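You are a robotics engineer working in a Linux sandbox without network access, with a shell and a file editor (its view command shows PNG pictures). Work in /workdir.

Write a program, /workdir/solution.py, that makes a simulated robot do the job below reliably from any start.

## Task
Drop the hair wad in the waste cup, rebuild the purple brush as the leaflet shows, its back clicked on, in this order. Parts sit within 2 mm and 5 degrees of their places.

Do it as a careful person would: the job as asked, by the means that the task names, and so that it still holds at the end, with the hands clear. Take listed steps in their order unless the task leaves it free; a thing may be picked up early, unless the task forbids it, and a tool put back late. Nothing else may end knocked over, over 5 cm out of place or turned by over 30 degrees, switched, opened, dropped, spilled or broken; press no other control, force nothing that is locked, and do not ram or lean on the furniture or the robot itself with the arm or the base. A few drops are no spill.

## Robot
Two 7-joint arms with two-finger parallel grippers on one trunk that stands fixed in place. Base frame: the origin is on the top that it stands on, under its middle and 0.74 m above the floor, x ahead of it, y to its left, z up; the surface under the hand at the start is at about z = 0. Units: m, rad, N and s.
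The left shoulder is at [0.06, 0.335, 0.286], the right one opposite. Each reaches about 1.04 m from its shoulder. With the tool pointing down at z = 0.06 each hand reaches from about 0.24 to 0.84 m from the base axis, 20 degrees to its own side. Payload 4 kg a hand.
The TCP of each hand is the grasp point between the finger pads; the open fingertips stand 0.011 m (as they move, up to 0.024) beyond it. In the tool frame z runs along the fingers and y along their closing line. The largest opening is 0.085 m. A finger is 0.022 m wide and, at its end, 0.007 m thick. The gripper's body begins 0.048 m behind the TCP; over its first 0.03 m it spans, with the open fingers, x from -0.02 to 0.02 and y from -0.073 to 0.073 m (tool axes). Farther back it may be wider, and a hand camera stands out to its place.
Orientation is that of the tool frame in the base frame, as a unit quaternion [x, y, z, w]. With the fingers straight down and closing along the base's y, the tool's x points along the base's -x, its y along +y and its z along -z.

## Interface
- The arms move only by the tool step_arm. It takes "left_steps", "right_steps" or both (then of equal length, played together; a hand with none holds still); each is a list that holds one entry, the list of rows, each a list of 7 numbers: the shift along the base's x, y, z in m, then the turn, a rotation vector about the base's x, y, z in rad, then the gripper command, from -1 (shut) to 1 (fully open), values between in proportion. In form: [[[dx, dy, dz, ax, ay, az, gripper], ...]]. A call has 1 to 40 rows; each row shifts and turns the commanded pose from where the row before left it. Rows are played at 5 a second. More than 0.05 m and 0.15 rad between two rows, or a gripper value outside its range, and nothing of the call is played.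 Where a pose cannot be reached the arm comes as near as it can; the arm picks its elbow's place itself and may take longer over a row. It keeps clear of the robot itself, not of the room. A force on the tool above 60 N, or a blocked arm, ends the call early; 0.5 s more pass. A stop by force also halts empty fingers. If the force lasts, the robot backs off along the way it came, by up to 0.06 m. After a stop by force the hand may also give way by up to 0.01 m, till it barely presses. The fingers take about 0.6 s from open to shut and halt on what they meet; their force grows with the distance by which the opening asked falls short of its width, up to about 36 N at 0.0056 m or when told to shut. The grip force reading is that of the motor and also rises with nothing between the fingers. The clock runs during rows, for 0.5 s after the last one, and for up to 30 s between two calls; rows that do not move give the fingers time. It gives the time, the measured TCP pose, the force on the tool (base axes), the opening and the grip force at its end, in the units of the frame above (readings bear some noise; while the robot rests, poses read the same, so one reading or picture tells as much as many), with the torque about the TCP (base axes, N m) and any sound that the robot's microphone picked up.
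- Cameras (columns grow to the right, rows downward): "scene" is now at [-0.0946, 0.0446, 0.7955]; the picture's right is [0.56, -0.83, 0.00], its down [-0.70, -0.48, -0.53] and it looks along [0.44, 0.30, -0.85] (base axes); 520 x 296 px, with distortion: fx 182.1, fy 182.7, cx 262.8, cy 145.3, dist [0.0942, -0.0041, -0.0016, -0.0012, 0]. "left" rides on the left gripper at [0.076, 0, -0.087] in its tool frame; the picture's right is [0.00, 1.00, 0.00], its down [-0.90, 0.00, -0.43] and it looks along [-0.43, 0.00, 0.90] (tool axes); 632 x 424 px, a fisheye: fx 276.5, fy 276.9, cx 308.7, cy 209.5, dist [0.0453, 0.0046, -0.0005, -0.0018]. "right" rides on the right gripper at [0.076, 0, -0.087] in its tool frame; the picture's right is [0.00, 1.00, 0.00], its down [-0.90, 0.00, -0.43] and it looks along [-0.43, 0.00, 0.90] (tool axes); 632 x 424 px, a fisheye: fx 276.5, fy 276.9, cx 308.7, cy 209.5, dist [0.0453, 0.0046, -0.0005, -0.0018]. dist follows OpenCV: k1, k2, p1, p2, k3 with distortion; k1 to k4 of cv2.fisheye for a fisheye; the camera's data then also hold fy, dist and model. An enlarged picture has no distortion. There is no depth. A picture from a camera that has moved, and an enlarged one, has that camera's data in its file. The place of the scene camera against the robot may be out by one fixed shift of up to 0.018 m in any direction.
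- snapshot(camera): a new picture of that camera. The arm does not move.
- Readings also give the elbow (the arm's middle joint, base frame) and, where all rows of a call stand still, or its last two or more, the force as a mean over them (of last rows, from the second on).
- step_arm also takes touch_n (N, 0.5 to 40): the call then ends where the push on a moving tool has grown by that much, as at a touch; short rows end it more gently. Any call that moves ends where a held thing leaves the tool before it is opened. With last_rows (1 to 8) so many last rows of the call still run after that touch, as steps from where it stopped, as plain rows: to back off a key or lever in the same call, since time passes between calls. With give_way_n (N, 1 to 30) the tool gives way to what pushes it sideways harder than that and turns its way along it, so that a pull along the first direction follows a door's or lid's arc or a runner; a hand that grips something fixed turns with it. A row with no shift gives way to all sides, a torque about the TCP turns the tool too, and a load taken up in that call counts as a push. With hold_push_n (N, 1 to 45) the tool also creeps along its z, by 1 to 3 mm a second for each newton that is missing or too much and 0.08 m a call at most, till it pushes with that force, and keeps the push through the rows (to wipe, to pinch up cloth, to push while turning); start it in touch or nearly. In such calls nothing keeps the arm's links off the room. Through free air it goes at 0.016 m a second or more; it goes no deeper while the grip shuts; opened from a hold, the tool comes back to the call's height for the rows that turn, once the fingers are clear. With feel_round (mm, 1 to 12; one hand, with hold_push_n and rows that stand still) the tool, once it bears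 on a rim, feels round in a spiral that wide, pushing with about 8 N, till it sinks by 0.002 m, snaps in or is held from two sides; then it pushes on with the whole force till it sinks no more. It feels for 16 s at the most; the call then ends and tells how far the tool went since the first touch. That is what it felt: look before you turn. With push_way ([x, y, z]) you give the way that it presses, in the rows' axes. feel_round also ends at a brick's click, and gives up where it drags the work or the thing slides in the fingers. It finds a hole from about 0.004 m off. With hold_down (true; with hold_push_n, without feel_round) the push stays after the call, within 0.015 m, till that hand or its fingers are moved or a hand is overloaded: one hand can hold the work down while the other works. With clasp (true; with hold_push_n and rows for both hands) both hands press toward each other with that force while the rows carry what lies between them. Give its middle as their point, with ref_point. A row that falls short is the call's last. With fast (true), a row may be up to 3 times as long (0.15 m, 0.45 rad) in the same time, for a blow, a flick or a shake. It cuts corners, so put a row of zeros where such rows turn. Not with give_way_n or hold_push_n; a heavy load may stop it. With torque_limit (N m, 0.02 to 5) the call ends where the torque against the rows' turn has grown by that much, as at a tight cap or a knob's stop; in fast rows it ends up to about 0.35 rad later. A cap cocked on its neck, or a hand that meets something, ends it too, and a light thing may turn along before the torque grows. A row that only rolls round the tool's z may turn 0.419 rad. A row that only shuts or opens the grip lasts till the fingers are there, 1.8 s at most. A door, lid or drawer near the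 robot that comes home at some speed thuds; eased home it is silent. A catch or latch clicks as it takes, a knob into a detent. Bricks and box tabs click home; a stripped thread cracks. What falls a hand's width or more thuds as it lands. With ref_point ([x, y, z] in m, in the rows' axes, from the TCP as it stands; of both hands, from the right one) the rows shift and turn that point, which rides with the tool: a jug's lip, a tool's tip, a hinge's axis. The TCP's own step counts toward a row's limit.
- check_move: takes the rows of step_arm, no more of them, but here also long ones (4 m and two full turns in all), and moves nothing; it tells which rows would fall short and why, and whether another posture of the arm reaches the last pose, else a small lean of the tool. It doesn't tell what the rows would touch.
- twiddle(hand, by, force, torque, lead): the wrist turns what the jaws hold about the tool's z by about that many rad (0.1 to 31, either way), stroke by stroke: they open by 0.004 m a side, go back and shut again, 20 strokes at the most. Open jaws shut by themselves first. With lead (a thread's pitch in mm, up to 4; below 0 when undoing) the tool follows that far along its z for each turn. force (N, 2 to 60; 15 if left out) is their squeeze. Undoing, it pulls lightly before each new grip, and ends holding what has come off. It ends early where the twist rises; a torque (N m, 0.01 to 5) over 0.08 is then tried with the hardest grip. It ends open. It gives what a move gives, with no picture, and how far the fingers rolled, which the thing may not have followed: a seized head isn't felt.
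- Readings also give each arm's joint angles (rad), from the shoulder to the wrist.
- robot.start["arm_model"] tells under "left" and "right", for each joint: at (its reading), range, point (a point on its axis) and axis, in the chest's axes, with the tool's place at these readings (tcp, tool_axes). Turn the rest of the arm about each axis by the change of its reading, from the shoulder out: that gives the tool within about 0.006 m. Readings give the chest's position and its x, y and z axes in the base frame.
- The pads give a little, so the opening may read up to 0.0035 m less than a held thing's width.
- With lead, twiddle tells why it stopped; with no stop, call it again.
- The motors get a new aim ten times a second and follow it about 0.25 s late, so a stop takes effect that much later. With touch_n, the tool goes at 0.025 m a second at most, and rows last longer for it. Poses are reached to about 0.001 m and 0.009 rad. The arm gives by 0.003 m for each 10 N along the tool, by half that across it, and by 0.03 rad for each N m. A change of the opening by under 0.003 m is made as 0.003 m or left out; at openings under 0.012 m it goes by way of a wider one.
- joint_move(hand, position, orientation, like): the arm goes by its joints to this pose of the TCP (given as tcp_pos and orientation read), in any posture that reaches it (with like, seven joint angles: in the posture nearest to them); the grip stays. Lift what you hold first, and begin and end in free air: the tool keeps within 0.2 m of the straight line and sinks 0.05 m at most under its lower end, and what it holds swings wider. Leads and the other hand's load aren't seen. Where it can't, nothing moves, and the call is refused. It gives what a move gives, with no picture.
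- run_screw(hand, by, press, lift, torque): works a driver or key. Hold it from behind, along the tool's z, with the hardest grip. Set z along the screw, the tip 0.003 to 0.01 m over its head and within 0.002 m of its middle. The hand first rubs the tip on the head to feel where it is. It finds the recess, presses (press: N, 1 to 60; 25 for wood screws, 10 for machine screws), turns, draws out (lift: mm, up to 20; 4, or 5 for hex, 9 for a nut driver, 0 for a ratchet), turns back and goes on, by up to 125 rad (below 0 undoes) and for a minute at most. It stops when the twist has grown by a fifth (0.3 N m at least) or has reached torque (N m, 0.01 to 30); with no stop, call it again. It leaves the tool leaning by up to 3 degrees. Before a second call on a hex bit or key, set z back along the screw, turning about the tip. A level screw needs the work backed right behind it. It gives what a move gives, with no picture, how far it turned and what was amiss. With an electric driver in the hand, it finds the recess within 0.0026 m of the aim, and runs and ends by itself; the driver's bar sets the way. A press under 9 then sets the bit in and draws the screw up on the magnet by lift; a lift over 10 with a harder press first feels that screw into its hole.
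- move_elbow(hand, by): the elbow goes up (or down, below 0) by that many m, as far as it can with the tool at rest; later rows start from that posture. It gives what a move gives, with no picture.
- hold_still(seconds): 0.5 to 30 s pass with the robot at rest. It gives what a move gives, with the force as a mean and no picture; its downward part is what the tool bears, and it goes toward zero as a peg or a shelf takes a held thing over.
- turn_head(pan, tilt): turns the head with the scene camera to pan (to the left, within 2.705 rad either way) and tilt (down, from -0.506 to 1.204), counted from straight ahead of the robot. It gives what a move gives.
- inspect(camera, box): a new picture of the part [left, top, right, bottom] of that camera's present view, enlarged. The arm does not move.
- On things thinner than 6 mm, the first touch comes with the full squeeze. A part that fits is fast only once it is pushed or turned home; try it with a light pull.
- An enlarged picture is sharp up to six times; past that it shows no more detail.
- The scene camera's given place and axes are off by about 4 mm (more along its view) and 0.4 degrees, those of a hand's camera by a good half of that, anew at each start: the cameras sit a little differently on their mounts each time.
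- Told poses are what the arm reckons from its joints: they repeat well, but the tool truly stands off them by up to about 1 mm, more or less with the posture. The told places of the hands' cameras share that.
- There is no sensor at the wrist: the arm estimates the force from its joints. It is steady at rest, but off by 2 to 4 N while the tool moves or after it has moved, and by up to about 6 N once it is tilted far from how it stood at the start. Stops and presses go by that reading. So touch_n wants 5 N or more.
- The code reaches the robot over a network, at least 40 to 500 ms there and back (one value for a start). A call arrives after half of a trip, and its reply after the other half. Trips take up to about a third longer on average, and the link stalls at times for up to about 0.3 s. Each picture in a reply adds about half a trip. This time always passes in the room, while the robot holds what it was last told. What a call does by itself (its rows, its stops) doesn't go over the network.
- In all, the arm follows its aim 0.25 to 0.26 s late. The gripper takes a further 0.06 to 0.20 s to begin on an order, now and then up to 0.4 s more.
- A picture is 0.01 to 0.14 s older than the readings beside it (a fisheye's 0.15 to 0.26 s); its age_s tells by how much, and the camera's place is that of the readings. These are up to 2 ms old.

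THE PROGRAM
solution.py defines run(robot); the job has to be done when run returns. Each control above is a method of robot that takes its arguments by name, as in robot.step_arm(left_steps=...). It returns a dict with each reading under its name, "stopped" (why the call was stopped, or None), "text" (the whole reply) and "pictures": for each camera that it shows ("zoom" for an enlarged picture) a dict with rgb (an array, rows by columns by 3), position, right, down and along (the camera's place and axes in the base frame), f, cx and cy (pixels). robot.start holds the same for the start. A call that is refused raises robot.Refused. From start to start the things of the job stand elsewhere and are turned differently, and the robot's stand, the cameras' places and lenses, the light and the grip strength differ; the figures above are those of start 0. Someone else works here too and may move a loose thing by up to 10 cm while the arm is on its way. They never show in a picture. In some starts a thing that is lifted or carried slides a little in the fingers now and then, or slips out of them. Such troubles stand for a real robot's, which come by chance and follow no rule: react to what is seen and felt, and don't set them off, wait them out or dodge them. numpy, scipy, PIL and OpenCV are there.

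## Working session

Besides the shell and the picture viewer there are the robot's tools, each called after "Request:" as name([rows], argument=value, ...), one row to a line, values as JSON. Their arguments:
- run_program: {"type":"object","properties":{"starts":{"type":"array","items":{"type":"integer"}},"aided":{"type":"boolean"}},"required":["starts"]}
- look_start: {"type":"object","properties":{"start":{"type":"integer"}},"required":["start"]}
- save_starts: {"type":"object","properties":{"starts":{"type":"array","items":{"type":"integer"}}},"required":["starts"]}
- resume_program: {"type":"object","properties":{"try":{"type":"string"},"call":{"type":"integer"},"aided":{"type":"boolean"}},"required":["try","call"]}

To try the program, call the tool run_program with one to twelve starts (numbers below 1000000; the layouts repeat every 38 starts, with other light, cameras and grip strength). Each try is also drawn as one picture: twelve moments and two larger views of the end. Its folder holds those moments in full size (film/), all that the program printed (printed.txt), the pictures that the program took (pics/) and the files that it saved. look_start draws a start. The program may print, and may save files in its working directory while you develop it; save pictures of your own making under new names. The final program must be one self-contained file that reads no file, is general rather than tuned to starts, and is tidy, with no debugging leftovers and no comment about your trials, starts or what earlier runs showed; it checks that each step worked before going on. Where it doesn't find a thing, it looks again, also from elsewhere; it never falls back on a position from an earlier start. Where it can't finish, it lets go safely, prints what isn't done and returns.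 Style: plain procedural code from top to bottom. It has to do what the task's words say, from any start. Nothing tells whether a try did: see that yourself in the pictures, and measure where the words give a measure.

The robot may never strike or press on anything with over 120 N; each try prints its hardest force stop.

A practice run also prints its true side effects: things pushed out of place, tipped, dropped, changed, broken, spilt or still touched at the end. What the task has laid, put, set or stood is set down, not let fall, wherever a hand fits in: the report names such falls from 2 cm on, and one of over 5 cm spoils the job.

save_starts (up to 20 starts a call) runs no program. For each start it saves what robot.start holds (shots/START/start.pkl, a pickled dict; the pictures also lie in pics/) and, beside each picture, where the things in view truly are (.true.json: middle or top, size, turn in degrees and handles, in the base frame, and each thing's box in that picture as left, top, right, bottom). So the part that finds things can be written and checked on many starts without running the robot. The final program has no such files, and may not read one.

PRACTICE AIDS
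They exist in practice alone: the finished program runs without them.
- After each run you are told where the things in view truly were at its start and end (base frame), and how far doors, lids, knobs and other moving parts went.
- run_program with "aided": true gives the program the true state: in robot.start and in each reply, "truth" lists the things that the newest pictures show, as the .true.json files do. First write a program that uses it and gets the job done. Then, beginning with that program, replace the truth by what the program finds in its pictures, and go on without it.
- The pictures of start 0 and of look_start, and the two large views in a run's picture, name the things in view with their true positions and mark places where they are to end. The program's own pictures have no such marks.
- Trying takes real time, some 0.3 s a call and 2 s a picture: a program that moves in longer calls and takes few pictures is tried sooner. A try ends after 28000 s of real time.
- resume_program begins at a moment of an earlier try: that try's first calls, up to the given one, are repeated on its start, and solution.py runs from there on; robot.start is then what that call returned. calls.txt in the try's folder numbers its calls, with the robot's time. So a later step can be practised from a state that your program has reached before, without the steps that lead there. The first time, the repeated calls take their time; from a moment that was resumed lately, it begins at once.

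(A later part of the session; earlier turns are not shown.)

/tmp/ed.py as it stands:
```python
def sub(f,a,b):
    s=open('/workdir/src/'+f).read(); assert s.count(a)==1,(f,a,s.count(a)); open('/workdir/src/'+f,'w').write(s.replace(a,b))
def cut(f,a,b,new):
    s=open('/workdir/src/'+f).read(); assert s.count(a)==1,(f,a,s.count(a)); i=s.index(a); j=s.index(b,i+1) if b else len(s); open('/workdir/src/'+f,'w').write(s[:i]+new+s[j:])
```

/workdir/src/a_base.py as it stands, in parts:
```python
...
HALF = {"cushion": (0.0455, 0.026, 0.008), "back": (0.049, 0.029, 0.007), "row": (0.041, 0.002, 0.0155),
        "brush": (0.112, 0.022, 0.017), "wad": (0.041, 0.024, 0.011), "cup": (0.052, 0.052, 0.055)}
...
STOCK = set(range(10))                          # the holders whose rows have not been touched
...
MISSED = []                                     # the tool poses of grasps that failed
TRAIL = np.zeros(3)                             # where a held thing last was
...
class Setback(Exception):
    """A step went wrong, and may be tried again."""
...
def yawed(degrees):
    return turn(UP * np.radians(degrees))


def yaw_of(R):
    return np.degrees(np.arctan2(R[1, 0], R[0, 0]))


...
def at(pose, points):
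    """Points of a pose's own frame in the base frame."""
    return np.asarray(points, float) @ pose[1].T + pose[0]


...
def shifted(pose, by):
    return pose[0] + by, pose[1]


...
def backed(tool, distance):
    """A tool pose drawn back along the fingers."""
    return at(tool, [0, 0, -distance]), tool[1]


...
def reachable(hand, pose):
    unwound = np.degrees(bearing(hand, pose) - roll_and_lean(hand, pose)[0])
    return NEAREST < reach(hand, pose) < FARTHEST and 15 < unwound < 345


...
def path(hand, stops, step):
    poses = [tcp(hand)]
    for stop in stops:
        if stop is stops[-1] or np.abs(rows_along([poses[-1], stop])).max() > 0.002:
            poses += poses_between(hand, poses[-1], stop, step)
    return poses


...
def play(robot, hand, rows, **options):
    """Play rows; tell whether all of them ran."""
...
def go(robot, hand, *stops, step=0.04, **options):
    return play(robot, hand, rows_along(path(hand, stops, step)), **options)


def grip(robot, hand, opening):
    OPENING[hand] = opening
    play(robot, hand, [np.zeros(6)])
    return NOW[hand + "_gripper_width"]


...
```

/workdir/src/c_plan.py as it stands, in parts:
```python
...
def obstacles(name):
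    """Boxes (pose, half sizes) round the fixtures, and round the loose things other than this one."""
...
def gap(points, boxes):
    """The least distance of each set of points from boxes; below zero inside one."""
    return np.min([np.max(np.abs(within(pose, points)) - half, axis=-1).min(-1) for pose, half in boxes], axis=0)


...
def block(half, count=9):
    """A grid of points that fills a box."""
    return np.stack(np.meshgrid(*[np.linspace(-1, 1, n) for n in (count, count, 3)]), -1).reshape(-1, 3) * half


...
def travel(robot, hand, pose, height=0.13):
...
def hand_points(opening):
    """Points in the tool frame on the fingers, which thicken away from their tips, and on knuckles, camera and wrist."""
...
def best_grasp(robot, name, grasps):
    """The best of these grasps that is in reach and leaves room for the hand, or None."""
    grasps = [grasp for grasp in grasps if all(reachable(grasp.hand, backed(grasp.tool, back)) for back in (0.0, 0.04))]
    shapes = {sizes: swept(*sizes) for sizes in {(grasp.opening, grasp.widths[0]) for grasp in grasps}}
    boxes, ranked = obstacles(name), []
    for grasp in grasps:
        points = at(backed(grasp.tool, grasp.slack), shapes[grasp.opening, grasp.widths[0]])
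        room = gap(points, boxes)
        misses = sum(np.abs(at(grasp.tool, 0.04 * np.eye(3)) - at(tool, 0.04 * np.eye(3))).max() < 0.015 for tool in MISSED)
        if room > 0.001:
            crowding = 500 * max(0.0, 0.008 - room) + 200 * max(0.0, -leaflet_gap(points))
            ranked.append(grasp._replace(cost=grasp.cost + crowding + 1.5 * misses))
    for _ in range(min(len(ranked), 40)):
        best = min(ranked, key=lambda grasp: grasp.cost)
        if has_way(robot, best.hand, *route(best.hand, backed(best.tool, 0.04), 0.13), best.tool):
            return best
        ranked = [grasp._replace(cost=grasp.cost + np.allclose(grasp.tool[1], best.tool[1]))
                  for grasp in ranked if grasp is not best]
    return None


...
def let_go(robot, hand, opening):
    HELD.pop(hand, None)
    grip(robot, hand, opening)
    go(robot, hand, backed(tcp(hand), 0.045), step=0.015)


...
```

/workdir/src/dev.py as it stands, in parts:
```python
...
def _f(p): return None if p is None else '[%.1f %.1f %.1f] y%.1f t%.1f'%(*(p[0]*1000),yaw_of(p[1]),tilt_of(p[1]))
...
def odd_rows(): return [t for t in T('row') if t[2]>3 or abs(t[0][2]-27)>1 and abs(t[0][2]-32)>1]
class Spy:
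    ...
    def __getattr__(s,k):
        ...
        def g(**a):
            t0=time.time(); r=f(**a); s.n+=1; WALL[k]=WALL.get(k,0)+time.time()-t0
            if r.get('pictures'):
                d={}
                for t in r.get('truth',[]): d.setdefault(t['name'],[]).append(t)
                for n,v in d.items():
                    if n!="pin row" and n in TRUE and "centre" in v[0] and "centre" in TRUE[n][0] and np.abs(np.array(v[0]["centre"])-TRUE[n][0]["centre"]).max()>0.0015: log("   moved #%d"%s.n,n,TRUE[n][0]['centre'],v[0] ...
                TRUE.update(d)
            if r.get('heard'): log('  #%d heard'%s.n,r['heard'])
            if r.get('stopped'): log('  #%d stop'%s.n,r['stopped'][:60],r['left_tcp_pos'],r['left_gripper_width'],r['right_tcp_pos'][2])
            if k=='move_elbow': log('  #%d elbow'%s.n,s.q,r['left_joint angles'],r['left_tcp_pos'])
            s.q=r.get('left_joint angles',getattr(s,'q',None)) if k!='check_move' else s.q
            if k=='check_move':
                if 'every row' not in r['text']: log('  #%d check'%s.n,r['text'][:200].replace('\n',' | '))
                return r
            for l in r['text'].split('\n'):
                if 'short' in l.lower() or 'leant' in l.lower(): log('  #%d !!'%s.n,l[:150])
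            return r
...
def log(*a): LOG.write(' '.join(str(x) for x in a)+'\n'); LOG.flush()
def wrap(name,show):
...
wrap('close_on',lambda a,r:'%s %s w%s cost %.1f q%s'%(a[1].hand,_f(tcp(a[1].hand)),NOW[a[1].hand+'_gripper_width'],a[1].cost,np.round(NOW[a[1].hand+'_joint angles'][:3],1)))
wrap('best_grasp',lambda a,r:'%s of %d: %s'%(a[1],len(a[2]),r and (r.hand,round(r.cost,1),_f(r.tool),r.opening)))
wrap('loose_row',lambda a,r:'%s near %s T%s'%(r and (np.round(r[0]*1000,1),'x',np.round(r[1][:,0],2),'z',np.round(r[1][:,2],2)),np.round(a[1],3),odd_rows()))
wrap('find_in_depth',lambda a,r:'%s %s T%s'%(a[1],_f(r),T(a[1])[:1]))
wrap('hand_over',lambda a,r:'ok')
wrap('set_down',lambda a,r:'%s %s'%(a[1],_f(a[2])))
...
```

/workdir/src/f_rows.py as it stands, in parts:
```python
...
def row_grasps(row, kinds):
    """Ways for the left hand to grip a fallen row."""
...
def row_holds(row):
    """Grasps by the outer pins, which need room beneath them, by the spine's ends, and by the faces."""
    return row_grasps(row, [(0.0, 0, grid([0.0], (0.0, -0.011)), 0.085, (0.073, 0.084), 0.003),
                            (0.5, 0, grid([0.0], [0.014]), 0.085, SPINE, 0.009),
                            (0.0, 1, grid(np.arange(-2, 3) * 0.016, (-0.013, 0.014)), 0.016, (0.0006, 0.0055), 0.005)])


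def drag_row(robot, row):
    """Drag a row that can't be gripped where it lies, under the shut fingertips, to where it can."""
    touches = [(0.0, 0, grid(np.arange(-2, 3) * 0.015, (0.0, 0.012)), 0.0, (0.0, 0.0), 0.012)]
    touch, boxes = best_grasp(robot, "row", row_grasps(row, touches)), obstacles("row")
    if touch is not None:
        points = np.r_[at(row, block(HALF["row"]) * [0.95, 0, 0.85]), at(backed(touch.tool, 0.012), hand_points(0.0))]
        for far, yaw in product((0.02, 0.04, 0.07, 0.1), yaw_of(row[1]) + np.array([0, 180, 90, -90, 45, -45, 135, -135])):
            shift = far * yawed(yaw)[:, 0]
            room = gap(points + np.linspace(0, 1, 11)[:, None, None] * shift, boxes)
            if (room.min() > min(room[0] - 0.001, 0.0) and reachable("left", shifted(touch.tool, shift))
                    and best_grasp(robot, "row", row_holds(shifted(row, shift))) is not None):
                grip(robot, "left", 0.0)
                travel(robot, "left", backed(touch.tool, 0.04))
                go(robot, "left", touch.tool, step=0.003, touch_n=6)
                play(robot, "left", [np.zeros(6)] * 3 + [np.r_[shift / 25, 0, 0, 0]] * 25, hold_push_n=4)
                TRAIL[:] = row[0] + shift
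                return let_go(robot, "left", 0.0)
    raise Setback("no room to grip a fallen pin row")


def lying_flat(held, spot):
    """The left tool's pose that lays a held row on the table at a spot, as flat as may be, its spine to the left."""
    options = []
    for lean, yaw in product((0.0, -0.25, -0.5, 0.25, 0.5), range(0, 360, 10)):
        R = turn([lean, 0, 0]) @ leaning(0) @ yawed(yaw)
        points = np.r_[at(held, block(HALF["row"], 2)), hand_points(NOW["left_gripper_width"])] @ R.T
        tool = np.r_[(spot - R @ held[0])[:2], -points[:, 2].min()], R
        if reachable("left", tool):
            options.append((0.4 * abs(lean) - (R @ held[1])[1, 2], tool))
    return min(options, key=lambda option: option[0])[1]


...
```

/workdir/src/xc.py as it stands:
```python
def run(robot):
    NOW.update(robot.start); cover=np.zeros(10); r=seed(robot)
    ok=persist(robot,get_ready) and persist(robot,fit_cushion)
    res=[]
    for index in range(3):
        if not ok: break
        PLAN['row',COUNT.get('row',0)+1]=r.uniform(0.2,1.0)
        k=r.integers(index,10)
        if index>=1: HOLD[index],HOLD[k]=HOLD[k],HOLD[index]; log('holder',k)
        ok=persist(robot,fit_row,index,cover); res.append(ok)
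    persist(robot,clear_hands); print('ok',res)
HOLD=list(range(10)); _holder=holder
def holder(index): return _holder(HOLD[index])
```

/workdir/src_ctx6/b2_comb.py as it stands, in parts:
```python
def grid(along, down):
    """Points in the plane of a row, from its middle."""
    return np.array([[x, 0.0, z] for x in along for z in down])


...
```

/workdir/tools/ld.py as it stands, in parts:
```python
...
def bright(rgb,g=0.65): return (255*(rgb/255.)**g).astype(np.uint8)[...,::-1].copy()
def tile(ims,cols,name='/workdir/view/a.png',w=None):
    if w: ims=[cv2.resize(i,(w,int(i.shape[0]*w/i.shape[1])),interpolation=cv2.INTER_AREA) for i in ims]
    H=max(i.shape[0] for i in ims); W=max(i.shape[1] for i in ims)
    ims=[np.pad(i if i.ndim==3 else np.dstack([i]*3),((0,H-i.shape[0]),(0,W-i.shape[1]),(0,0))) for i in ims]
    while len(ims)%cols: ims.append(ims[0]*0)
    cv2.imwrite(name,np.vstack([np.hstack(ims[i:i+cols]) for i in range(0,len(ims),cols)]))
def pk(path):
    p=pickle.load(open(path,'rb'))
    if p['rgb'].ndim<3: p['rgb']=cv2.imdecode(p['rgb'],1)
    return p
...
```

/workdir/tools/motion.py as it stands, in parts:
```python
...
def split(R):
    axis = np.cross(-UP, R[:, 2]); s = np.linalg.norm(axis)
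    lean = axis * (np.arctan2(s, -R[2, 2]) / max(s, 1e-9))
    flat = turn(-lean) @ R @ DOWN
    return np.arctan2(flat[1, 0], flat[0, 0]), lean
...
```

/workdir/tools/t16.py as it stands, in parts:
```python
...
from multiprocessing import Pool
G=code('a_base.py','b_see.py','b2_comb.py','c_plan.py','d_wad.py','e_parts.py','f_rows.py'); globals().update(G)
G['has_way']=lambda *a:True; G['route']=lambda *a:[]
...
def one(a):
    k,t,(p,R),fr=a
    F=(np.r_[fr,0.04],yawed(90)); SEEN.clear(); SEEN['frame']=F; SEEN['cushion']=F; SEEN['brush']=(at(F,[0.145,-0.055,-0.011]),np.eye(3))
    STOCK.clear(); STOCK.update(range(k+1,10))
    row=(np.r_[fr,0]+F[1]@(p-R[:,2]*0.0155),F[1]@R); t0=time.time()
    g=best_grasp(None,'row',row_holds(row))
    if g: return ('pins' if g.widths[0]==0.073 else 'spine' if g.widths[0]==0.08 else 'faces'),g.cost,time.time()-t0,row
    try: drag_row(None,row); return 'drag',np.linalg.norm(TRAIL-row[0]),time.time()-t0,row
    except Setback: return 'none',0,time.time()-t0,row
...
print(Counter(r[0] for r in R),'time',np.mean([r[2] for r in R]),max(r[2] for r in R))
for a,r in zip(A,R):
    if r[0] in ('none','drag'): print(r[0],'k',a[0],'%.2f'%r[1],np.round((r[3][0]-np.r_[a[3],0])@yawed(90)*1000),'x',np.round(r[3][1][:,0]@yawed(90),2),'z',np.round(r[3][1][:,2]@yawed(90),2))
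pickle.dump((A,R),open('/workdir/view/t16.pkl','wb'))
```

View /workdir/view/a.png

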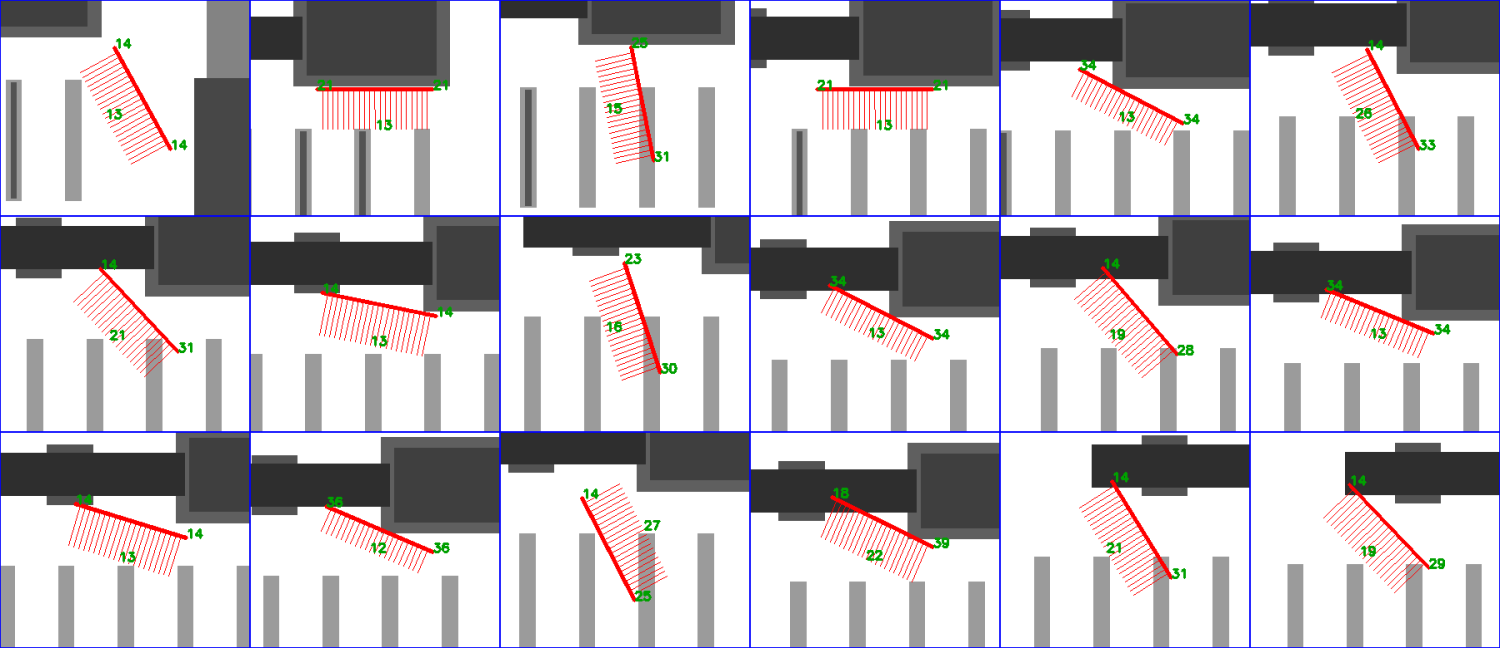

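```bash
cd /workdir; python3 - <<'E'
import sys; sys.path.insert(0,'tools')
from ed import *
cut('f_rows.py','def drag_row','def lying_flat','''def drag_row(robot, row):
    """Drag a row that can't be gripped where it lies, under the shut fingertips, to where it can."""
    touches = [(0.0, axis, grid(np.arange(-2, 3) * 0.015, (-0.008, 0.008)), 0.0, (0.0, 0.0), 0.016) for axis in (0, 2)]
    touch, boxes, drags = best_grasp(robot, "row", row_grasps(row, touches)), obstacles("row"), []
    if touch is None:
        raise Setback("no room to touch a fallen pin row")
    body, fingers = at(row, block(HALF["row"]) * [1, 0, 1]), at(backed(touch.tool, 0.016), hand_points(0.0))
    for far, yaw in product((0.02, 0.035, 0.06, 0.1), yaw_of(row[1]) + np.arange(12) * 30):
        way = np.linspace(0, far, 11)[:, None, None] * yawed(yaw)[:, 0]
        if gap(fingers + way, boxes).min() > 0 and reachable("left", shifted(touch.tool, way[-1, 0])):
            drags.append((10 * far - 150 * min(gap(body + way, boxes).min(), 0.0), way[-1, 0]))
    shifts = [shift for _, shift in sorted(drags, key=lambda drag: drag[0])]
    shift = next((shift for shift in shifts if best_grasp(robot, "row", row_holds(shifted(row, shift)))), np.zeros(3))
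    MISSED.append(touch.tool)
    grip(robot, "left", 0.0)
    travel(robot, "left", backed(touch.tool, 0.04))
    go(robot, "left", touch.tool, step=0.003, touch_n=6)
    play(robot, "left", [np.zeros(6)] * 3 + [np.r_[shift / 25, 0, 0, 0]] * 25, hold_push_n=4)
    TRAIL[:] = row[0] + shift
    let_go(robot, "left", 0.0)


''')
sub('c_plan.py','''    boxes, ranked = obstacles(name), []
''','''    boxes, ranked = obstacles(name), []
''')
E
cat > /tmp/p.py <<'E'
import re
s=open('/workdir/tools/t16.py').read()
s=s.replace("    STOCK.clear();","    MISSED.clear(); STOCK.clear();").replace("for a,r in zip(A,R):\n    if r[0] in ('none','drag')","print([round(r[1],3) for r in R if r[0]=='drag'])\nfor a,r in zip(A,R):\n    if r[0] in ('none',) or r[0]=='drag' and not 0<r[1]<0.05")
open('/workdir/tools/t16.py','w').write(s)
E
python3 /tmp/p.py; OMP_NUM_THREADS=1 OPENBLAS_NUM_THREADS=1 timeout 570 python3 tools/t16.py
```

```text
Counter({'spine': 94, 'drag': 42, 'pins': 34, 'faces': 30}) time 3.042485214471817 22.545247316360474
[np.float64(0.02), np.float64(0.02), np.float64(0.02), np.float64(0.02), np.float64(0.02), np.float64(0.02), np.float64(0.02), np.float64(0.02), np.float64(0.02), np.float64(0.02), np.float64(0.02), np.float64(0.02), np.float64(0.035), np.float64(0.02), np.float64(0.02), np.float64(0.02), np.float64(0.02), np.float64(0.02), np.float64(0.02), np.float64(0.035), np.float64(0.02), np.float64(0.02), np.float64(0.02), np.float64(0.02), np.float64(0.02), np.float64(0.02), np.float64(0.02), np.float64(0.02), np.float64(0.02), np.float64(0.02), np.float64(0.02), np.float64(0.02), np.float64(0.035), np.float64(0.02), np.float64(0.02), np.float64(0.02), np.float64(0.035), np.float64(0.035), np.float64(0.02), np.float64(0.035), np.float64(0.02), np.float64(0.02)]
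```

```bash
cd /workdir; python3 - <<'E'
import sys; sys.path.insert(0,'tools')
from ed import *
sub('dev.py',"wrap('hand_over',lambda a,r:'ok')","wrap('hand_over',lambda a,r:'ok'); wrap('drag_row',lambda a,r:np.round(TRAIL-a[1][0],3))")
sub('dev.py',"if k=='move_elbow': log('  #%d elbow'%s.n,s.q,r['left_joint angles'],r['left_tcp_pos'])","if k=='move_elbow' and abs(r[a['hand']+'_joint angles'][2])>1: log('  #%d elbow'%s.n,a['hand'],r[a['hand']+'_joint angles'])")
sub('dev.py',"round(r.cost,1),_f(r.tool),r.opening)","round(float(r.cost),1),_f(r.tool),r.widths[0])")
sub('dev.py',"""(r and (np.round(r[0]*1000,1),'x',np.round(r[1][:,0],2),'z',np.round(r[1][:,2],2)),np.round(a[1],3),odd_rows()))""","""(r and '%s x%s z%s'%(np.round(r[0]*1000),np.round(r[1][:,0],2),np.round(r[1][:,2],2)),np.round(a[1][:2],2),odd_rows()))""")
sub('dev.py',"""            if r.get('stopped'): log(""","""            if r.get('stopped') and 'force on the tool changed' not in r['stopped']: log(""")
E
cat > tools/rl.sh <<'E'
#!/bin/bash
# rl.sh run start [lines] : row recovery log
sed -n '/INJECT\|left the tool/,$p' /workdir/runs/$1_start$2/log.txt | grep -v "put_back\|fit \|slot_cover\|free_spot\|follow_board\|SETBACK in fit_row\|set_down\|spine_at\|best_grasp row of 1:\|: None$\|^wall\|sink True" | cut -c1-${W:-190} | head -${3:-40}
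E
chmod +x tools/rl.sh; tools/build.sh g_main.py xdrop.py xc.py dev.py
```

```text
(no output)
```

Request:
run_program(starts=[0,11,14,5,7,9], aided=true)

```text
start 0: the program ran to its end; ended at 914 s after 489 calls; force stops 0; side effects: none; picture: runs/032_start0/film.png
truly, at the start (base frame, m): hair wad middle [0.373, 0.615, 0.051], turned 0.0 degrees; waste cup top [0.33, 0.723, 0.016], turned -90.0 degrees; red brush cushion middle [0.198, 0.26, 0.02], turned 165.0 degrees; pin row middle [0.352, 0.505, 0.027], turned 0.0 degrees; pin row middle [0.352, 0.463, 0.027], turned 0.0 degrees; pin row middle [0.352, 0.421, 0.027], turned 0.0 degrees; pin row middle [0.352, 0.379, 0.027], turned 0.0 degrees; pin row middle [0.352, 0.337, 0.027], turned 0.0 degrees; pin row middle [0.352, 0.295, 0.027], turned 0.0 degrees; pin row middle [0.352, 0.253, 0.027], turned 0.0 degrees; pin row middle [0.352, 0.211, 0.027], turned 0.0 degrees; pin row middle [0.352, 0.169, 0.027], turned 0.0 degrees; pin row middle [0.352, 0.127, 0.027], turned 0.0 degrees; purple brush back middle [0.211, 0.145, 0.019], turned -118.0 degrees; hairbrush middle [0.3, 0.615, 0.029], turned 0.0 degrees; brush leaflet middle [0.578, 0.422, 0.133], turned -91.0 degrees
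truly, at the end (base frame, m): hair wad middle [0.373, 0.615, 0.051], turned 0.0 degrees; waste cup top [0.33, 0.723, 0.016], turned -90.0 degrees; red brush cushion middle [0.245, 0.47, 0.04], turned -90.0 degrees; pin row middle [0.226, 0.47, 0.032], turned -90.0 degrees; pin row middle [0.352, 0.463, 0.027], turned 0.0 degrees; pin row middle [0.352, 0.421, 0.027], turned 0.0 degrees; pin row middle [0.352, 0.379, 0.027], turned 0.0 degrees; pin row middle [0.352, 0.337, 0.027], turned 0.0 degrees; pin row middle [0.352, 0.295, 0.027], turned 0.0 degrees; pin row middle [0.352, 0.253, 0.027], turned 0.0 degrees; pin row middle [0.234, 0.471, 0.032], turned -90.0 degrees; pin row middle [0.23, 0.47, 0.032], turned 90.0 degrees; pin row middle [0.352, 0.127, 0.027], turned 0.0 degrees; purple brush back middle [0.211, 0.145, 0.019], turned -118.0 degrees; hairbrush middle [0.3, 0.615, 0.029], turned 0.0 degrees; waste cup middle [0.33, 0.723, 0.042], turned -90.0 degrees
fit_cushion: the left hand missed its grip
fit_row: injected drop
fit_row: stopped in row 6 (left hand): the held thing left the tool; the commanded pose is now the measured one
fit_row: injected drop
fit_row: injected drop
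ok [True, True, True]

start 11: the program ran to its end; ended at 1937 s after 885 calls; force stops 0; side effects: none; picture: runs/032_start11/film.png
truly, at the start (base frame, m): hair wad middle [0.452, 0.541, 0.051], turned -2.0 degrees; waste cup top [0.38, 0.673, 0.016], turned -90.0 degrees; red brush cushion middle [0.244, 0.198, 0.02], turned 66.0 degrees; pin row middle [0.402, 0.455, 0.027], turned 0.0 degrees; pin row middle [0.402, 0.413, 0.027], turned 0.0 degrees; pin row middle [0.402, 0.371, 0.027], turned 0.0 degrees; pin row middle [0.402, 0.329, 0.027], turned 0.0 degrees; pin row middle [0.402, 0.287, 0.027], turned 0.0 degrees; pin row middle [0.402, 0.245, 0.027], turned 0.0 degrees; pin row middle [0.402, 0.203, 0.027], turned 0.0 degrees; pin row middle [0.402, 0.161, 0.027], turned 0.0 degrees; pin row middle [0.402, 0.119, 0.027], turned 0.0 degrees; pin row middle [0.402, 0.077, 0.027], turned 0.0 degrees; purple brush back middle [0.285, 0.058, 0.019], turned -103.0 degrees; hairbrush middle [0.379, 0.543, 0.029], turned -2.0 degrees; brush leaflet middle [0.621, 0.369, 0.133], turned -91.0 degrees
truly, at the end (base frame, m): hair wad middle [0.492, 0.538, 0.051], turned -2.0 degrees; waste cup top [0.421, 0.67, 0.016], turned -90.0 degrees; red brush cushion middle [0.337, 0.417, 0.04], turned -90.0 degrees; pin row middle [0.318, 0.417, 0.032], turned -90.0 degrees; pin row middle [0.444, 0.41, 0.027], turned 0.0 degrees; pin row middle [0.387, 0.385, 0.016], turned 90.0 degrees; pin row middle [0.444, 0.326, 0.027], turned 0.0 degrees; pin row middle [0.445, 0.284, 0.027], turned 0.0 degrees; pin row middle [0.445, 0.242, 0.027], turned 0.0 degrees; pin row middle [0.322, 0.417, 0.032], turned 90.0 degrees; pin row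 middle [0.444, 0.158, 0.027], turned 0.0 degrees; pin row middle [0.444, 0.116, 0.027], turned 0.0 degrees; pin row middle [0.445, 0.074, 0.027], turned 0.0 degrees; purple brush back middle [0.326, 0.056, 0.019], turned -104.0 degrees; waste cup middle [0.421, 0.67, 0.042], turned -90.0 degrees; hairbrush middle [0.419, 0.54, 0.029], turned -2.0 degrees
fit_row: injected drop
fit_row: injected drop
fit_row: injected drop
fit_row: a fallen pin row does not lie so that the hands can take it
fit_row: the left hand missed its grip
fit_row: the left hand missed its grip
fit_row: the left hand missed its grip
fit_row: the left hand missed its grip
fit_row: a fallen pin row does not lie so that the hands can take it
fit_row: a fallen pin row does not lie so that the hands can take it
ok [True, True, False]

start 14: the program ran to its end; ended at 2073 s after 973 calls; force stops 0; side effects: none; picture: runs/032_start14/film.png
truly, at the start (base frame, m): hair wad middle [0.373, 0.615, 0.051], turned 0.0 degrees; waste cup top [0.33, 0.723, 0.016], turned -90.0 degrees; red brush cushion middle [0.172, 0.245, 0.018], turned 6.0 degrees; pin row middle [0.352, 0.505, 0.027], turned 0.0 degrees; pin row middle [0.352, 0.463, 0.027], turned 0.0 degrees; pin row middle [0.352, 0.421, 0.027], turned 0.0 degrees; pin row middle [0.352, 0.379, 0.027], turned 0.0 degrees; pin row middle [0.352, 0.337, 0.027], turned 0.0 degrees; pin row middle [0.352, 0.295, 0.027], turned 0.0 degrees; pin row middle [0.352, 0.253, 0.027], turned 0.0 degrees; pin row middle [0.352, 0.211, 0.027], turned 0.0 degrees; pin row middle [0.352, 0.169, 0.027], turned 0.0 degrees; pin row middle [0.352, 0.127, 0.027], turned 0.0 degrees; purple brush back middle [0.191, 0.114, 0.019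], turned -172.0 degrees; brush leaflet middle [0.579, 0.38, 0.133], turned -87.0 degrees; purple brush handle middle [0.245, 0.405, 0.043], turned -90.0 degrees
truly, at the end (base frame, m): hair wad middle [0.409, 0.613, 0.051], turned -2.0 degrees; waste cup top [0.368, 0.722, 0.016], turned -91.0 degrees; red brush cushion middle [0.278, 0.471, 0.04], turned -92.0 degrees; pin row middle [0.258, 0.472, 0.032], turned -92.0 degrees; pin row middle [0.327, 0.458, 0.016], turned 88.0 degrees; pin row middle [0.383, 0.419, 0.027], turned -2.0 degrees; pin row middle [0.381, 0.378, 0.027], turned -2.0 degrees; pin row middle [0.38, 0.335, 0.027], turned -2.0 degrees; pin row middle [0.262, 0.472, 0.032], turned -92.0 degrees; pin row middle [0.376, 0.251, 0.027], turned -2.0 degrees; pin row middle [0.375, 0.209, 0.027], turned -2.0 degrees; pin row middle [0.373, 0.167, 0.027], turned -2.0 degrees; pin row middle [0.372, 0.125, 0.027], turned -2.0 degrees; purple brush back middle [0.208, 0.119, 0.019], turned -175.0 degrees; hairbrush middle [0.336, 0.615, 0.029], turned -2.0 degrees; waste cup middle [0.368, 0.722, 0.042], turned -91.0 degrees
fit_cushion: the left hand missed its grip
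fit_row: injected drop
fit_row: injected drop
fit_row: injected drop
fit_row: a fallen pin row does not lie so that the hands can take it
fit_row: a fallen pin row does not lie so that the hands can take it
fit_row: a fallen pin row does not lie so that the hands can take it
fit_row: the left hand missed its grip
fit_row: the left hand missed its grip
fit_row: a fallen pin row does not lie so that the hands can take it
fit_row: a fallen pin row does not lie so that the hands can take it
ok [True, True, False]

start 5: the program ran to its end; ended at 735 s after 416 calls; force stops 0; side effects: none; picture: runs/032_start5/film.png
truly, at the start (base frame, m): hair wad middle [0.373, 0.615, 0.051], turned 0.0 degrees; waste cup top [0.33, 0.723, 0.016], turned -90.0 degrees; red brush cushion middle [0.196, 0.231, 0.02], turned 163.0 degrees; pin row middle [0.352, 0.505, 0.027], turned 0.0 degrees; pin row middle [0.352, 0.463, 0.027], turned 0.0 degrees; pin row middle [0.352, 0.421, 0.027], turned 0.0 degrees; pin row middle [0.352, 0.379, 0.027], turned 0.0 degrees; pin row middle [0.352, 0.337, 0.027], turned 0.0 degrees; pin row middle [0.352, 0.295, 0.027], turned 0.0 degrees; pin row middle [0.352, 0.253, 0.027], turned 0.0 degrees; pin row middle [0.352, 0.211, 0.027], turned 0.0 degrees; pin row middle [0.352, 0.169, 0.027], turned 0.0 degrees; pin row middle [0.352, 0.127, 0.027], turned 0.0 degrees; purple brush back middle [0.236, 0.068, 0.018], turned 160.0 degrees; purple brush handle middle [0.245, 0.405, 0.043], turned -90.0 degrees; brush leaflet middle [0.559, 0.389, 0.133], turned -90.0 degrees
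truly, at the end (base frame, m): hair wad middle [0.373, 0.615, 0.051], turned 0.0 degrees; waste cup top [0.33, 0.723, 0.016], turned -90.0 degrees; red brush cushion middle [0.246, 0.47, 0.04], turned 90.0 degrees; pin row middle [0.226, 0.47, 0.032], turned -90.0 degrees; pin row middle [0.352, 0.462, 0.027], turned 0.0 degrees; pin row middle [0.23, 0.469, 0.032], turned 90.0 degrees; pin row middle [0.235, 0.47, 0.032], turned 90.0 degrees; pin row middle [0.352, 0.337, 0.027], turned 0.0 degrees; pin row middle [0.352, 0.295, 0.027], turned 0.0 degrees; pin row middle [0.352, 0.253, 0.027], turned 0.0 degrees; pin row middle [0.352, 0.211, 0.027], turned 0.0 degrees; pin row middle [0.352, 0.169, 0.027], turned 0.0 degrees; pin row middle [0.352, 0.127, 0.027], turned 0.0 degrees; purple brush back middle [0.236, 0.068, 0.018], turned 161.0 degrees; hairbrush middle [0.3, 0.615, 0.029], turned 0.0 degrees; waste cup middle [0.33, 0.723, 0.042], turned -90.0 degrees
fit_row: injected drop
fit_row: injected drop
fit_row: injected drop
fit_row: the right hand missed its grip
ok [True, True, True]

start 7: the program ran to its end; ended at 1816 s after 831 calls; force stops 0; side effects: none; picture: runs/032_start7/film.png
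truly, at the start (base frame, m): hair wad middle [0.373, 0.615, 0.051], turned 0.0 degrees; waste cup top [0.33, 0.723, 0.016], turned -90.0 degrees; red brush cushion middle [0.189, 0.249, 0.02], turned -128.0 degrees; pin row middle [0.352, 0.505, 0.027], turned 0.0 degrees; pin row middle [0.352, 0.463, 0.027], turned 0.0 degrees; pin row middle [0.352, 0.421, 0.027], turned 0.0 degrees; pin row middle [0.352, 0.379, 0.027], turned 0.0 degrees; pin row middle [0.352, 0.337, 0.027], turned 0.0 degrees; pin row middle [0.352, 0.295, 0.027], turned 0.0 degrees; pin row middle [0.352, 0.253, 0.027], turned 0.0 degrees; pin row middle [0.352, 0.211, 0.027], turned 0.0 degrees; pin row middle [0.352, 0.169, 0.027], turned 0.0 degrees; pin row middle [0.352, 0.127, 0.027], turned 0.0 degrees; purple brush back middle [0.202, 0.057, 0.015], turned -79.0 degrees; waste cup middle [0.33, 0.723, 0.042], turned -90.0 degrees; hairbrush middle [0.3, 0.615, 0.029], turned 0.0 degrees
truly, at the end (base frame, m): hair wad middle [0.374, 0.62, 0.051], turned 0.0 degrees; waste cup top [0.331, 0.729, 0.016], turned -90.0 degrees; red brush cushion middle [0.246, 0.475, 0.04], turned -90.0 degrees; pin row middle [0.227, 0.476, 0.032], turned 89.0 degrees; pin row middle [0.353, 0.469, 0.027], turned 0.0 degrees; pin row middle [0.353, 0.427, 0.027], turned 0.0 degrees; pin row middle [0.353, 0.385, 0.027], turned 0.0 degrees; pin row middle [0.353, 0.343, 0.027], turned 0.0 degrees; pin row middle [0.283, 0.393, 0.013], turned 53.0 degrees; pin row middle [0.352, 0.259, 0.027], turned 0.0 degrees; pin row middle [0.352, 0.217, 0.027], turned 0.0 degrees; pin row middle [0.352, 0.175, 0.027], turned 0.0 degrees; pin row middle [0.352, 0.133, 0.027], turned 0.0 degrees; purple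 brush back middle [0.201, 0.061, 0.015], turned -78.0 degrees; hairbrush middle [0.301, 0.621, 0.029], turned 0.0 degrees; waste cup middle [0.331, 0.729, 0.042], turned -90.0 degrees
fit_row: injected drop
fit_row: injected drop
fit_row: a fallen pin row does not lie so that the hands can take it
fit_row: a fallen pin row does not lie so that the hands can take it
fit_row: a fallen pin row does not lie so that the hands can take it
fit_row: a fallen pin row does not lie so that the hands can take it
fit_row: a fallen pin row does not lie so that the hands can take it
fit_row: a fallen pin row does not lie so that the hands can take it
fit_row: a fallen pin row does not lie so that the hands can take it
ok [True, False]

start 9: the program ran to its end; ended at 628 s after 358 calls; force stops 0; side effects: none; picture: runs/032_start9/film.png
truly, at the start (base frame, m): hair wad middle [0.373, 0.615, 0.051], turned 0.0 degrees; waste cup top [0.364, 0.713, 0.016], turned -89.0 degrees; red brush cushion middle [0.2, 0.241, 0.02], turned -171.0 degrees; pin row middle [0.352, 0.505, 0.027], turned 0.0 degrees; pin row middle [0.352, 0.463, 0.027], turned 0.0 degrees; pin row middle [0.352, 0.421, 0.027], turned 0.0 degrees; pin row middle [0.352, 0.379, 0.027], turned 0.0 degrees; pin row middle [0.352, 0.337, 0.027], turned 0.0 degrees; pin row middle [0.352, 0.295, 0.027], turned 0.0 degrees; pin row middle [0.352, 0.253, 0.027], turned 0.0 degrees; pin row middle [0.352, 0.211, 0.027], turned 0.0 degrees; pin row middle [0.352, 0.169, 0.027], turned 0.0 degrees; pin row middle [0.352, 0.127, 0.027], turned 0.0 degrees; purple brush back middle [0.18, 0.103, 0.017], turned 71.0 degrees; purple brush handle middle [0.245, 0.405, 0.043], turned -90.0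 degrees; brush board middle [0.3, 0.425, 0.023], turned -90.0 degrees
truly, at the end (base frame, m): hair wad middle [0.373, 0.615, 0.051], turned 0.0 degrees; waste cup top [0.364, 0.713, 0.016], turned -89.0 degrees; red brush cushion middle [0.246, 0.47, 0.04], turned 90.0 degrees; pin row middle [0.226, 0.47, 0.032], turned 89.0 degrees; pin row middle [0.352, 0.463, 0.027], turned 0.0 degrees; pin row middle [0.352, 0.421, 0.027], turned 0.0 degrees; pin row middle [0.352, 0.379, 0.027], turned 0.0 degrees; pin row middle [0.352, 0.337, 0.027], turned 0.0 degrees; pin row middle [0.352, 0.295, 0.027], turned 0.0 degrees; pin row middle [0.352, 0.253, 0.027], turned 0.0 degrees; pin row middle [0.231, 0.47, 0.032], turned 89.0 degrees; pin row middle [0.352, 0.169, 0.027], turned 0.0 degrees; pin row middle [0.235, 0.47, 0.032], turned 90.0 degrees; purple brush back middle [0.18, 0.103, 0.017], turned 71.0 degrees; hairbrush middle [0.3, 0.615, 0.029], turned 0.0 degrees; waste cup middle [0.364, 0.713, 0.042], turned -89.0 degrees
fit_row: injected drop
fit_row: injected drop
fit_row: injected drop
ok [True, True, True]
```

```bash
cd /workdir; for s in 11 14 7; do echo "== $s"; tools/rl.sh 032 $s 400 | grep -v "moved\|fit_ends\|heard" | awk '/INJECT/{n++} {a[NR]=$0; if(/INJECT/) l=NR} END{for(i=l;i<l+17;i++) print a[i]}' | cut -c1-170; done; grep -B4 "SETBACK in close_on" runs/032_start{0,14}/log.txt | head -11 | cut -c1-220;  grep -B3 "right hand missed" runs/032_start5/log.txt | head -5 | cut -c1-200
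```

```text
== 11
#263 t0 INJECT row 0.6 [311.5 411.7 106.4] y70.8 t170.3
#289 t504 loose_row [346. 390.  17.] x[ 0.01  1.   -0.  ] z[-0.95  0.01  0.31] near [0.31 0.41] T[([344, 390, 16], 90.0, 75)]
#290 t504 best_grasp row of 2880: ('left', 1.1, '[353.4 389.7 31.0] y-0.4 t179.8', 0.0)
#291 t504 best_grasp row of 234: ('left', 2.4, '[345.4 389.7 26.4] y-0.4 t179.8', 0.08)
#297 t536 drag_row [ 0.02 -0.    0.  ]
#310 t556 loose_row [344. 390.  17.] x[-0.01  1.   -0.01] z[-0.97 -0.01  0.23] near [0.37 0.39] T[([344, 390, 16], 90.0, 76)]
#311 t556 best_grasp row of 3000: ('left', 2.3, '[346.9 389.7 33.1] y0.5 t165.0', 0.0)
#312 t556 best_grasp row of 234: ('left', 4.2, '[351.3 389.7 25.3] y0.5 t165.0', 0.08)
#318 t590 drag_row [0.02 0.   0.  ]
#331 t610 loose_row [344. 390.  17.] x[ 0.01 -1.    0.01] z[-0.97 -0.    0.24] near [0.36 0.39] T[([344, 390, 16], 90.0, 76)]
#332 t610 best_grasp row of 3000: ('left', 2.6, '[353.5 391.9 31.3] y91.2 t169.8', 0.0)
#333 t610 best_grasp row of 234: ('left', 5.2, '[349.5 389.7 25.3] y0.4 t172.5', 0.08)
#339 t640 drag_row [0.02 0.   0.  ]
#352 t662 loose_row [344. 390.  17.] x[ 0.01 -1.    0.01] z[-0.97 -0.01  0.23] near [0.36 0.39] T[([344, 390, 16], 90.0, 76)]
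#353 t662 best_grasp row of 3000: ('left', 2.6, '[353.5 391.7 31.6] y-88.8 t169.9', 0.0)
#354 t662 best_grasp row of 234: ('left', 5.3, '[349.5 389.6 25.5] y0.5 t172.5', 0.08)
#360 t698 drag_row [0.02 0.   0.  ]
== 14
#319 t0 INJECT row 0.68 [252.5 471.5 106.4] y77.4 t169.4
#346 t594 loose_row [294. 458.  16.] x[ 0.    1.   -0.01] z[-0.97  0.01  0.26] near [0.25 0.47] T[([294, 458, 16], 90.0, 75)]
#347 t594 best_grasp row of 3000: ('left', 2.0, '[301.5 443.2 31.2] y-0.3 t179.4', 0.0)
#348 t594 best_grasp row of 234: ('left', 3.2, '[293.3 458.1 25.2] y-0.3 t179.4', 0.08)
#354 t629 drag_row [ 0.02 -0.    0.  ]
#367 t647 loose_row [293. 458.  16.] x[ 0.   -1.    0.01] z[-0.97  0.    0.22] near [0.31 0.46] T[([294, 458, 16], 90.0, 76)]
#368 t647 best_grasp row of 3000: ('left', 1.9, '[300.9 443.2 31.4] y-179.9 t179.7', 0.0)
#369 t647 best_grasp row of 234: ('left', 3.6, '[292.5 458.1 24.8] y-179.9 t179.7', 0.08)
#375 t676 drag_row [0.02 0.   0.  ]
#389 t699 loose_row [293. 458.  16.] x[ 0.  1. -0.] z[-0.97  0.    0.23] near [0.31 0.46] T[([294, 458, 16], 90.0, 76)]
#390 t699 best_grasp row of 3000: ('left', 2.2, '[294.0 458.2 30.9] y-0.1 t179.8', 0.0)
#391 t699 best_grasp row of 234: ('left', 4.3, '[297.7 440.9 22.4] y-0.1 t165.0', 0.08)
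#397 t731 drag_row [ 0.01  -0.017  0.   ]
#410 t748 loose_row [294. 458.  16.] x[-0.01 -1.   -0.  ] z[-0.97  0.01  0.23] near [0.3  0.44] T[([294, 458, 16], 90.0, 77)]
#411 t748 best_grasp row of 3000: ('left', 2.3, '[302.3 487.9 30.9] y179.6 t179.8', 0.0)
#412 t748 best_grasp row of 234: ('left', 3.0, '[293.7 458.0 24.5] y179.6 t179.8', 0.08)
#418 t776 drag_row [ 0.02 -0.    0.  ]
== 7
#178 t0 INJECT row 0.41 [285.7 397.8 105.1] y51.6 t171.4
#204 t324 loose_row [287. 386.  20.] x[-0.68 -0.71 -0.16] z[ 0.71 -0.7   0.09] near [0.29 0.4 ] T[([286, 387, 20], 46.0, 86)]
#205 t324 best_grasp row of 3780: ('left', 0.9, '[284.2 388.6 35.3] y-43.6 t165.0', 0.0)
#211 t359 drag_row [0. 0. 0.]
#224 t376 loose_row [287. 386.  19.] x[0.68 0.71 0.16] z[ 0.71 -0.7   0.09] near [0.29 0.39] T[([286, 387, 20], 46.0, 86)]
#225 t376 best_grasp row of 3780: ('left', 1.2, '[284.2 388.9 34.8] y136.2 t165.0', 0.0)
#231 t408 drag_row [0. 0. 0.]
#244 t428 loose_row [287. 386.  20.] x[0.68 0.72 0.16] z[ 0.71 -0.7   0.09] near [0.29 0.39] T[([286, 387, 20], 46.0, 86)]
#245 t428 best_grasp row of 3780: ('left', 1.3, '[297.7 396.3 39.8] y-43.6 t180.0', 0.0)
#251 t460 drag_row [0. 0. 0.]
#264 t476 loose_row [287. 387.  20.] x[-0.68 -0.71 -0.16] z[ 0.71 -0.7   0.1 ] near [0.29 0.39] T[([286, 387, 20], 46.0, 86)]
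#265 t476 best_grasp row of 3780: ('left', 1.4, '[296.7 398.0 37.9] y136.3 t180.0', 0.0)
#271 t503 drag_row [0. 0. 0.]
#295 t534 loose_row [287. 386.  20.] x[-0.68 -0.71 -0.16] z[ 0.71 -0.7   0.09] near [0.29 0.39] T[([286, 387, 20], 46.0, 86)]
#296 t534 best_grasp row of 3780: ('left', 1.6, '[283.9 371.5 34.6] y45.3 t172.5', 0.0)
#297 t534 best_grasp row of 666: ('left', 4.7, '[321.2 366.9 18.7] y-43.9 t172.5', 0.08)
#303 t567 drag_row [ 0.019 -0.005  0.   ]
runs/032_start0/log.txt-#57 t109 fit cushion [426.7 -29.9 8.3] y89.5 t0.2 share 1.00 guess [426.4 -31.1 11.0] y89.0 t0.0 T[([426, -30, 8], 89.0, 0)]
runs/032_start0/log.txt-#57 t109 fit cushion [426.7 -29.9 8.3] y89.5 t0.2 share 1.00 guess [426.7 -29.9 8.3] y89.5 t0.2 T[([426, -30, 8], 89.0, 0)]
runs/032_start0/log.txt-#57 t109 lying [426.7 -29.9 8.1] y89.5 t0.2
runs/032_start0/log.txt-#58 t109 best_grasp cushion of 2: ('left', 0.8, '[426.8 -34.1 31.7] y-90.5 t168.1', 0.04)
runs/032_start0/log.txt:#64 SETBACK in close_on the left hand missed its grip
--
runs/032_start14/log.txt-#60 t114 fit cushion [424.2 -29.7 8.2] y89.5 t0.3 share 1.00 guess [424.6 -31.3 11.0] y89.0 t0.0 T[([424, -30, 8], 89.0, 0)]
runs/032_start14/log.txt-#60 t114 fit cushion [424.2 -29.7 8.2] y89.5 t0.3 share 1.00 guess [424.2 -29.7 8.2] y89.5 t0.3 T[([424, -30, 8], 89.0, 0)]
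runs/032_start14/log.txt-#60 t114 lying [424.2 -29.7 8.2] y89.5 t0.3
runs/032_start14/log.txt-#61 t114 best_grasp cushion of 2: ('left', 0.8, '[424.1 -33.8 31.8] y-90.5 t168.2', 0.04)
runs/032_start14/log.txt:#67 SETBACK in close_on the left hand missed its grip
#308 t540 set_down left [425.6 -9.3 12.3] y-90.0 t180.0
#321 t556 loose_row [425. -30.   2.] x[-1.   -0.   -0.01] z[-0.    1.    0.05] near [ 0.43 -0.01] T[([425, -30, 1], 0.0, 88)]
  #331 stop stopped in row 1 (right hand): the held thing left the tool; [0.4713, 0.1241, 0.2557] 0.0853 0.0236
#333 SETBACK in close_on the right hand missed its grip
#333 SETBACK in hand_over the right hand missed its grip
```

```bash
cd /workdir; sed -n '58,65p' runs/032_start0/calls.txt | tr '\n' ';'; echo; sed -n '61,68p' runs/032_start14/calls.txt | tr '\n' ';'; echo; sed -n '322,334p' runs/032_start5/calls.txt | tr '\n' ';'; echo; cat > tools/t18.py <<'E'
import sys,time; sys.path.insert(0,'/workdir/tools')
from ld import *
ims=[]
for a in sys.argv[1:]:
    d,n=a.split(':'); fs=[f for f in sorted(glob.glob(f'runs/{d}/p*.pkl'),key=lambda f:int(os.path.basename(f)[1:-4])) if int(os.path.basename(f)[1:-4])<=int(n)][-3:]
    ims+=[bright(pk(f)['rgb']) for f in fs]
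tile(ims,3,w=420)
E
python3 tools/t18.py 032_start7:204 032_start7:800
```

```text
58 110.3 s check_move;59 111.5 s step_arm;60 117.8 s step_arm;61 120.4 s step_arm;62 121.7 s step_arm;63 123.6 s step_arm;64 125.2 s step_arm;65 125.4 s check_move;
61 114.1 s check_move;62 115.1 s step_arm;63 121.2 s step_arm;64 123.6 s step_arm;65 125.0 s step_arm;66 126.5 s step_arm;67 127.8 s step_arm;68 127.9 s check_move;
322 566.0 s step_arm;323 566.9 s step_arm;324 570.7 s step_arm;325 573.1 s step_arm;326 574.1 s step_arm;327 575.6 s step_arm;328 576.4 s step_arm;329 577.4 s step_arm;330 579.7 s step_arm;331 583.7 s step_arm;332 585.1 s step_arm;333 586.4 s step_arm;334 587.2 s step_arm;
```

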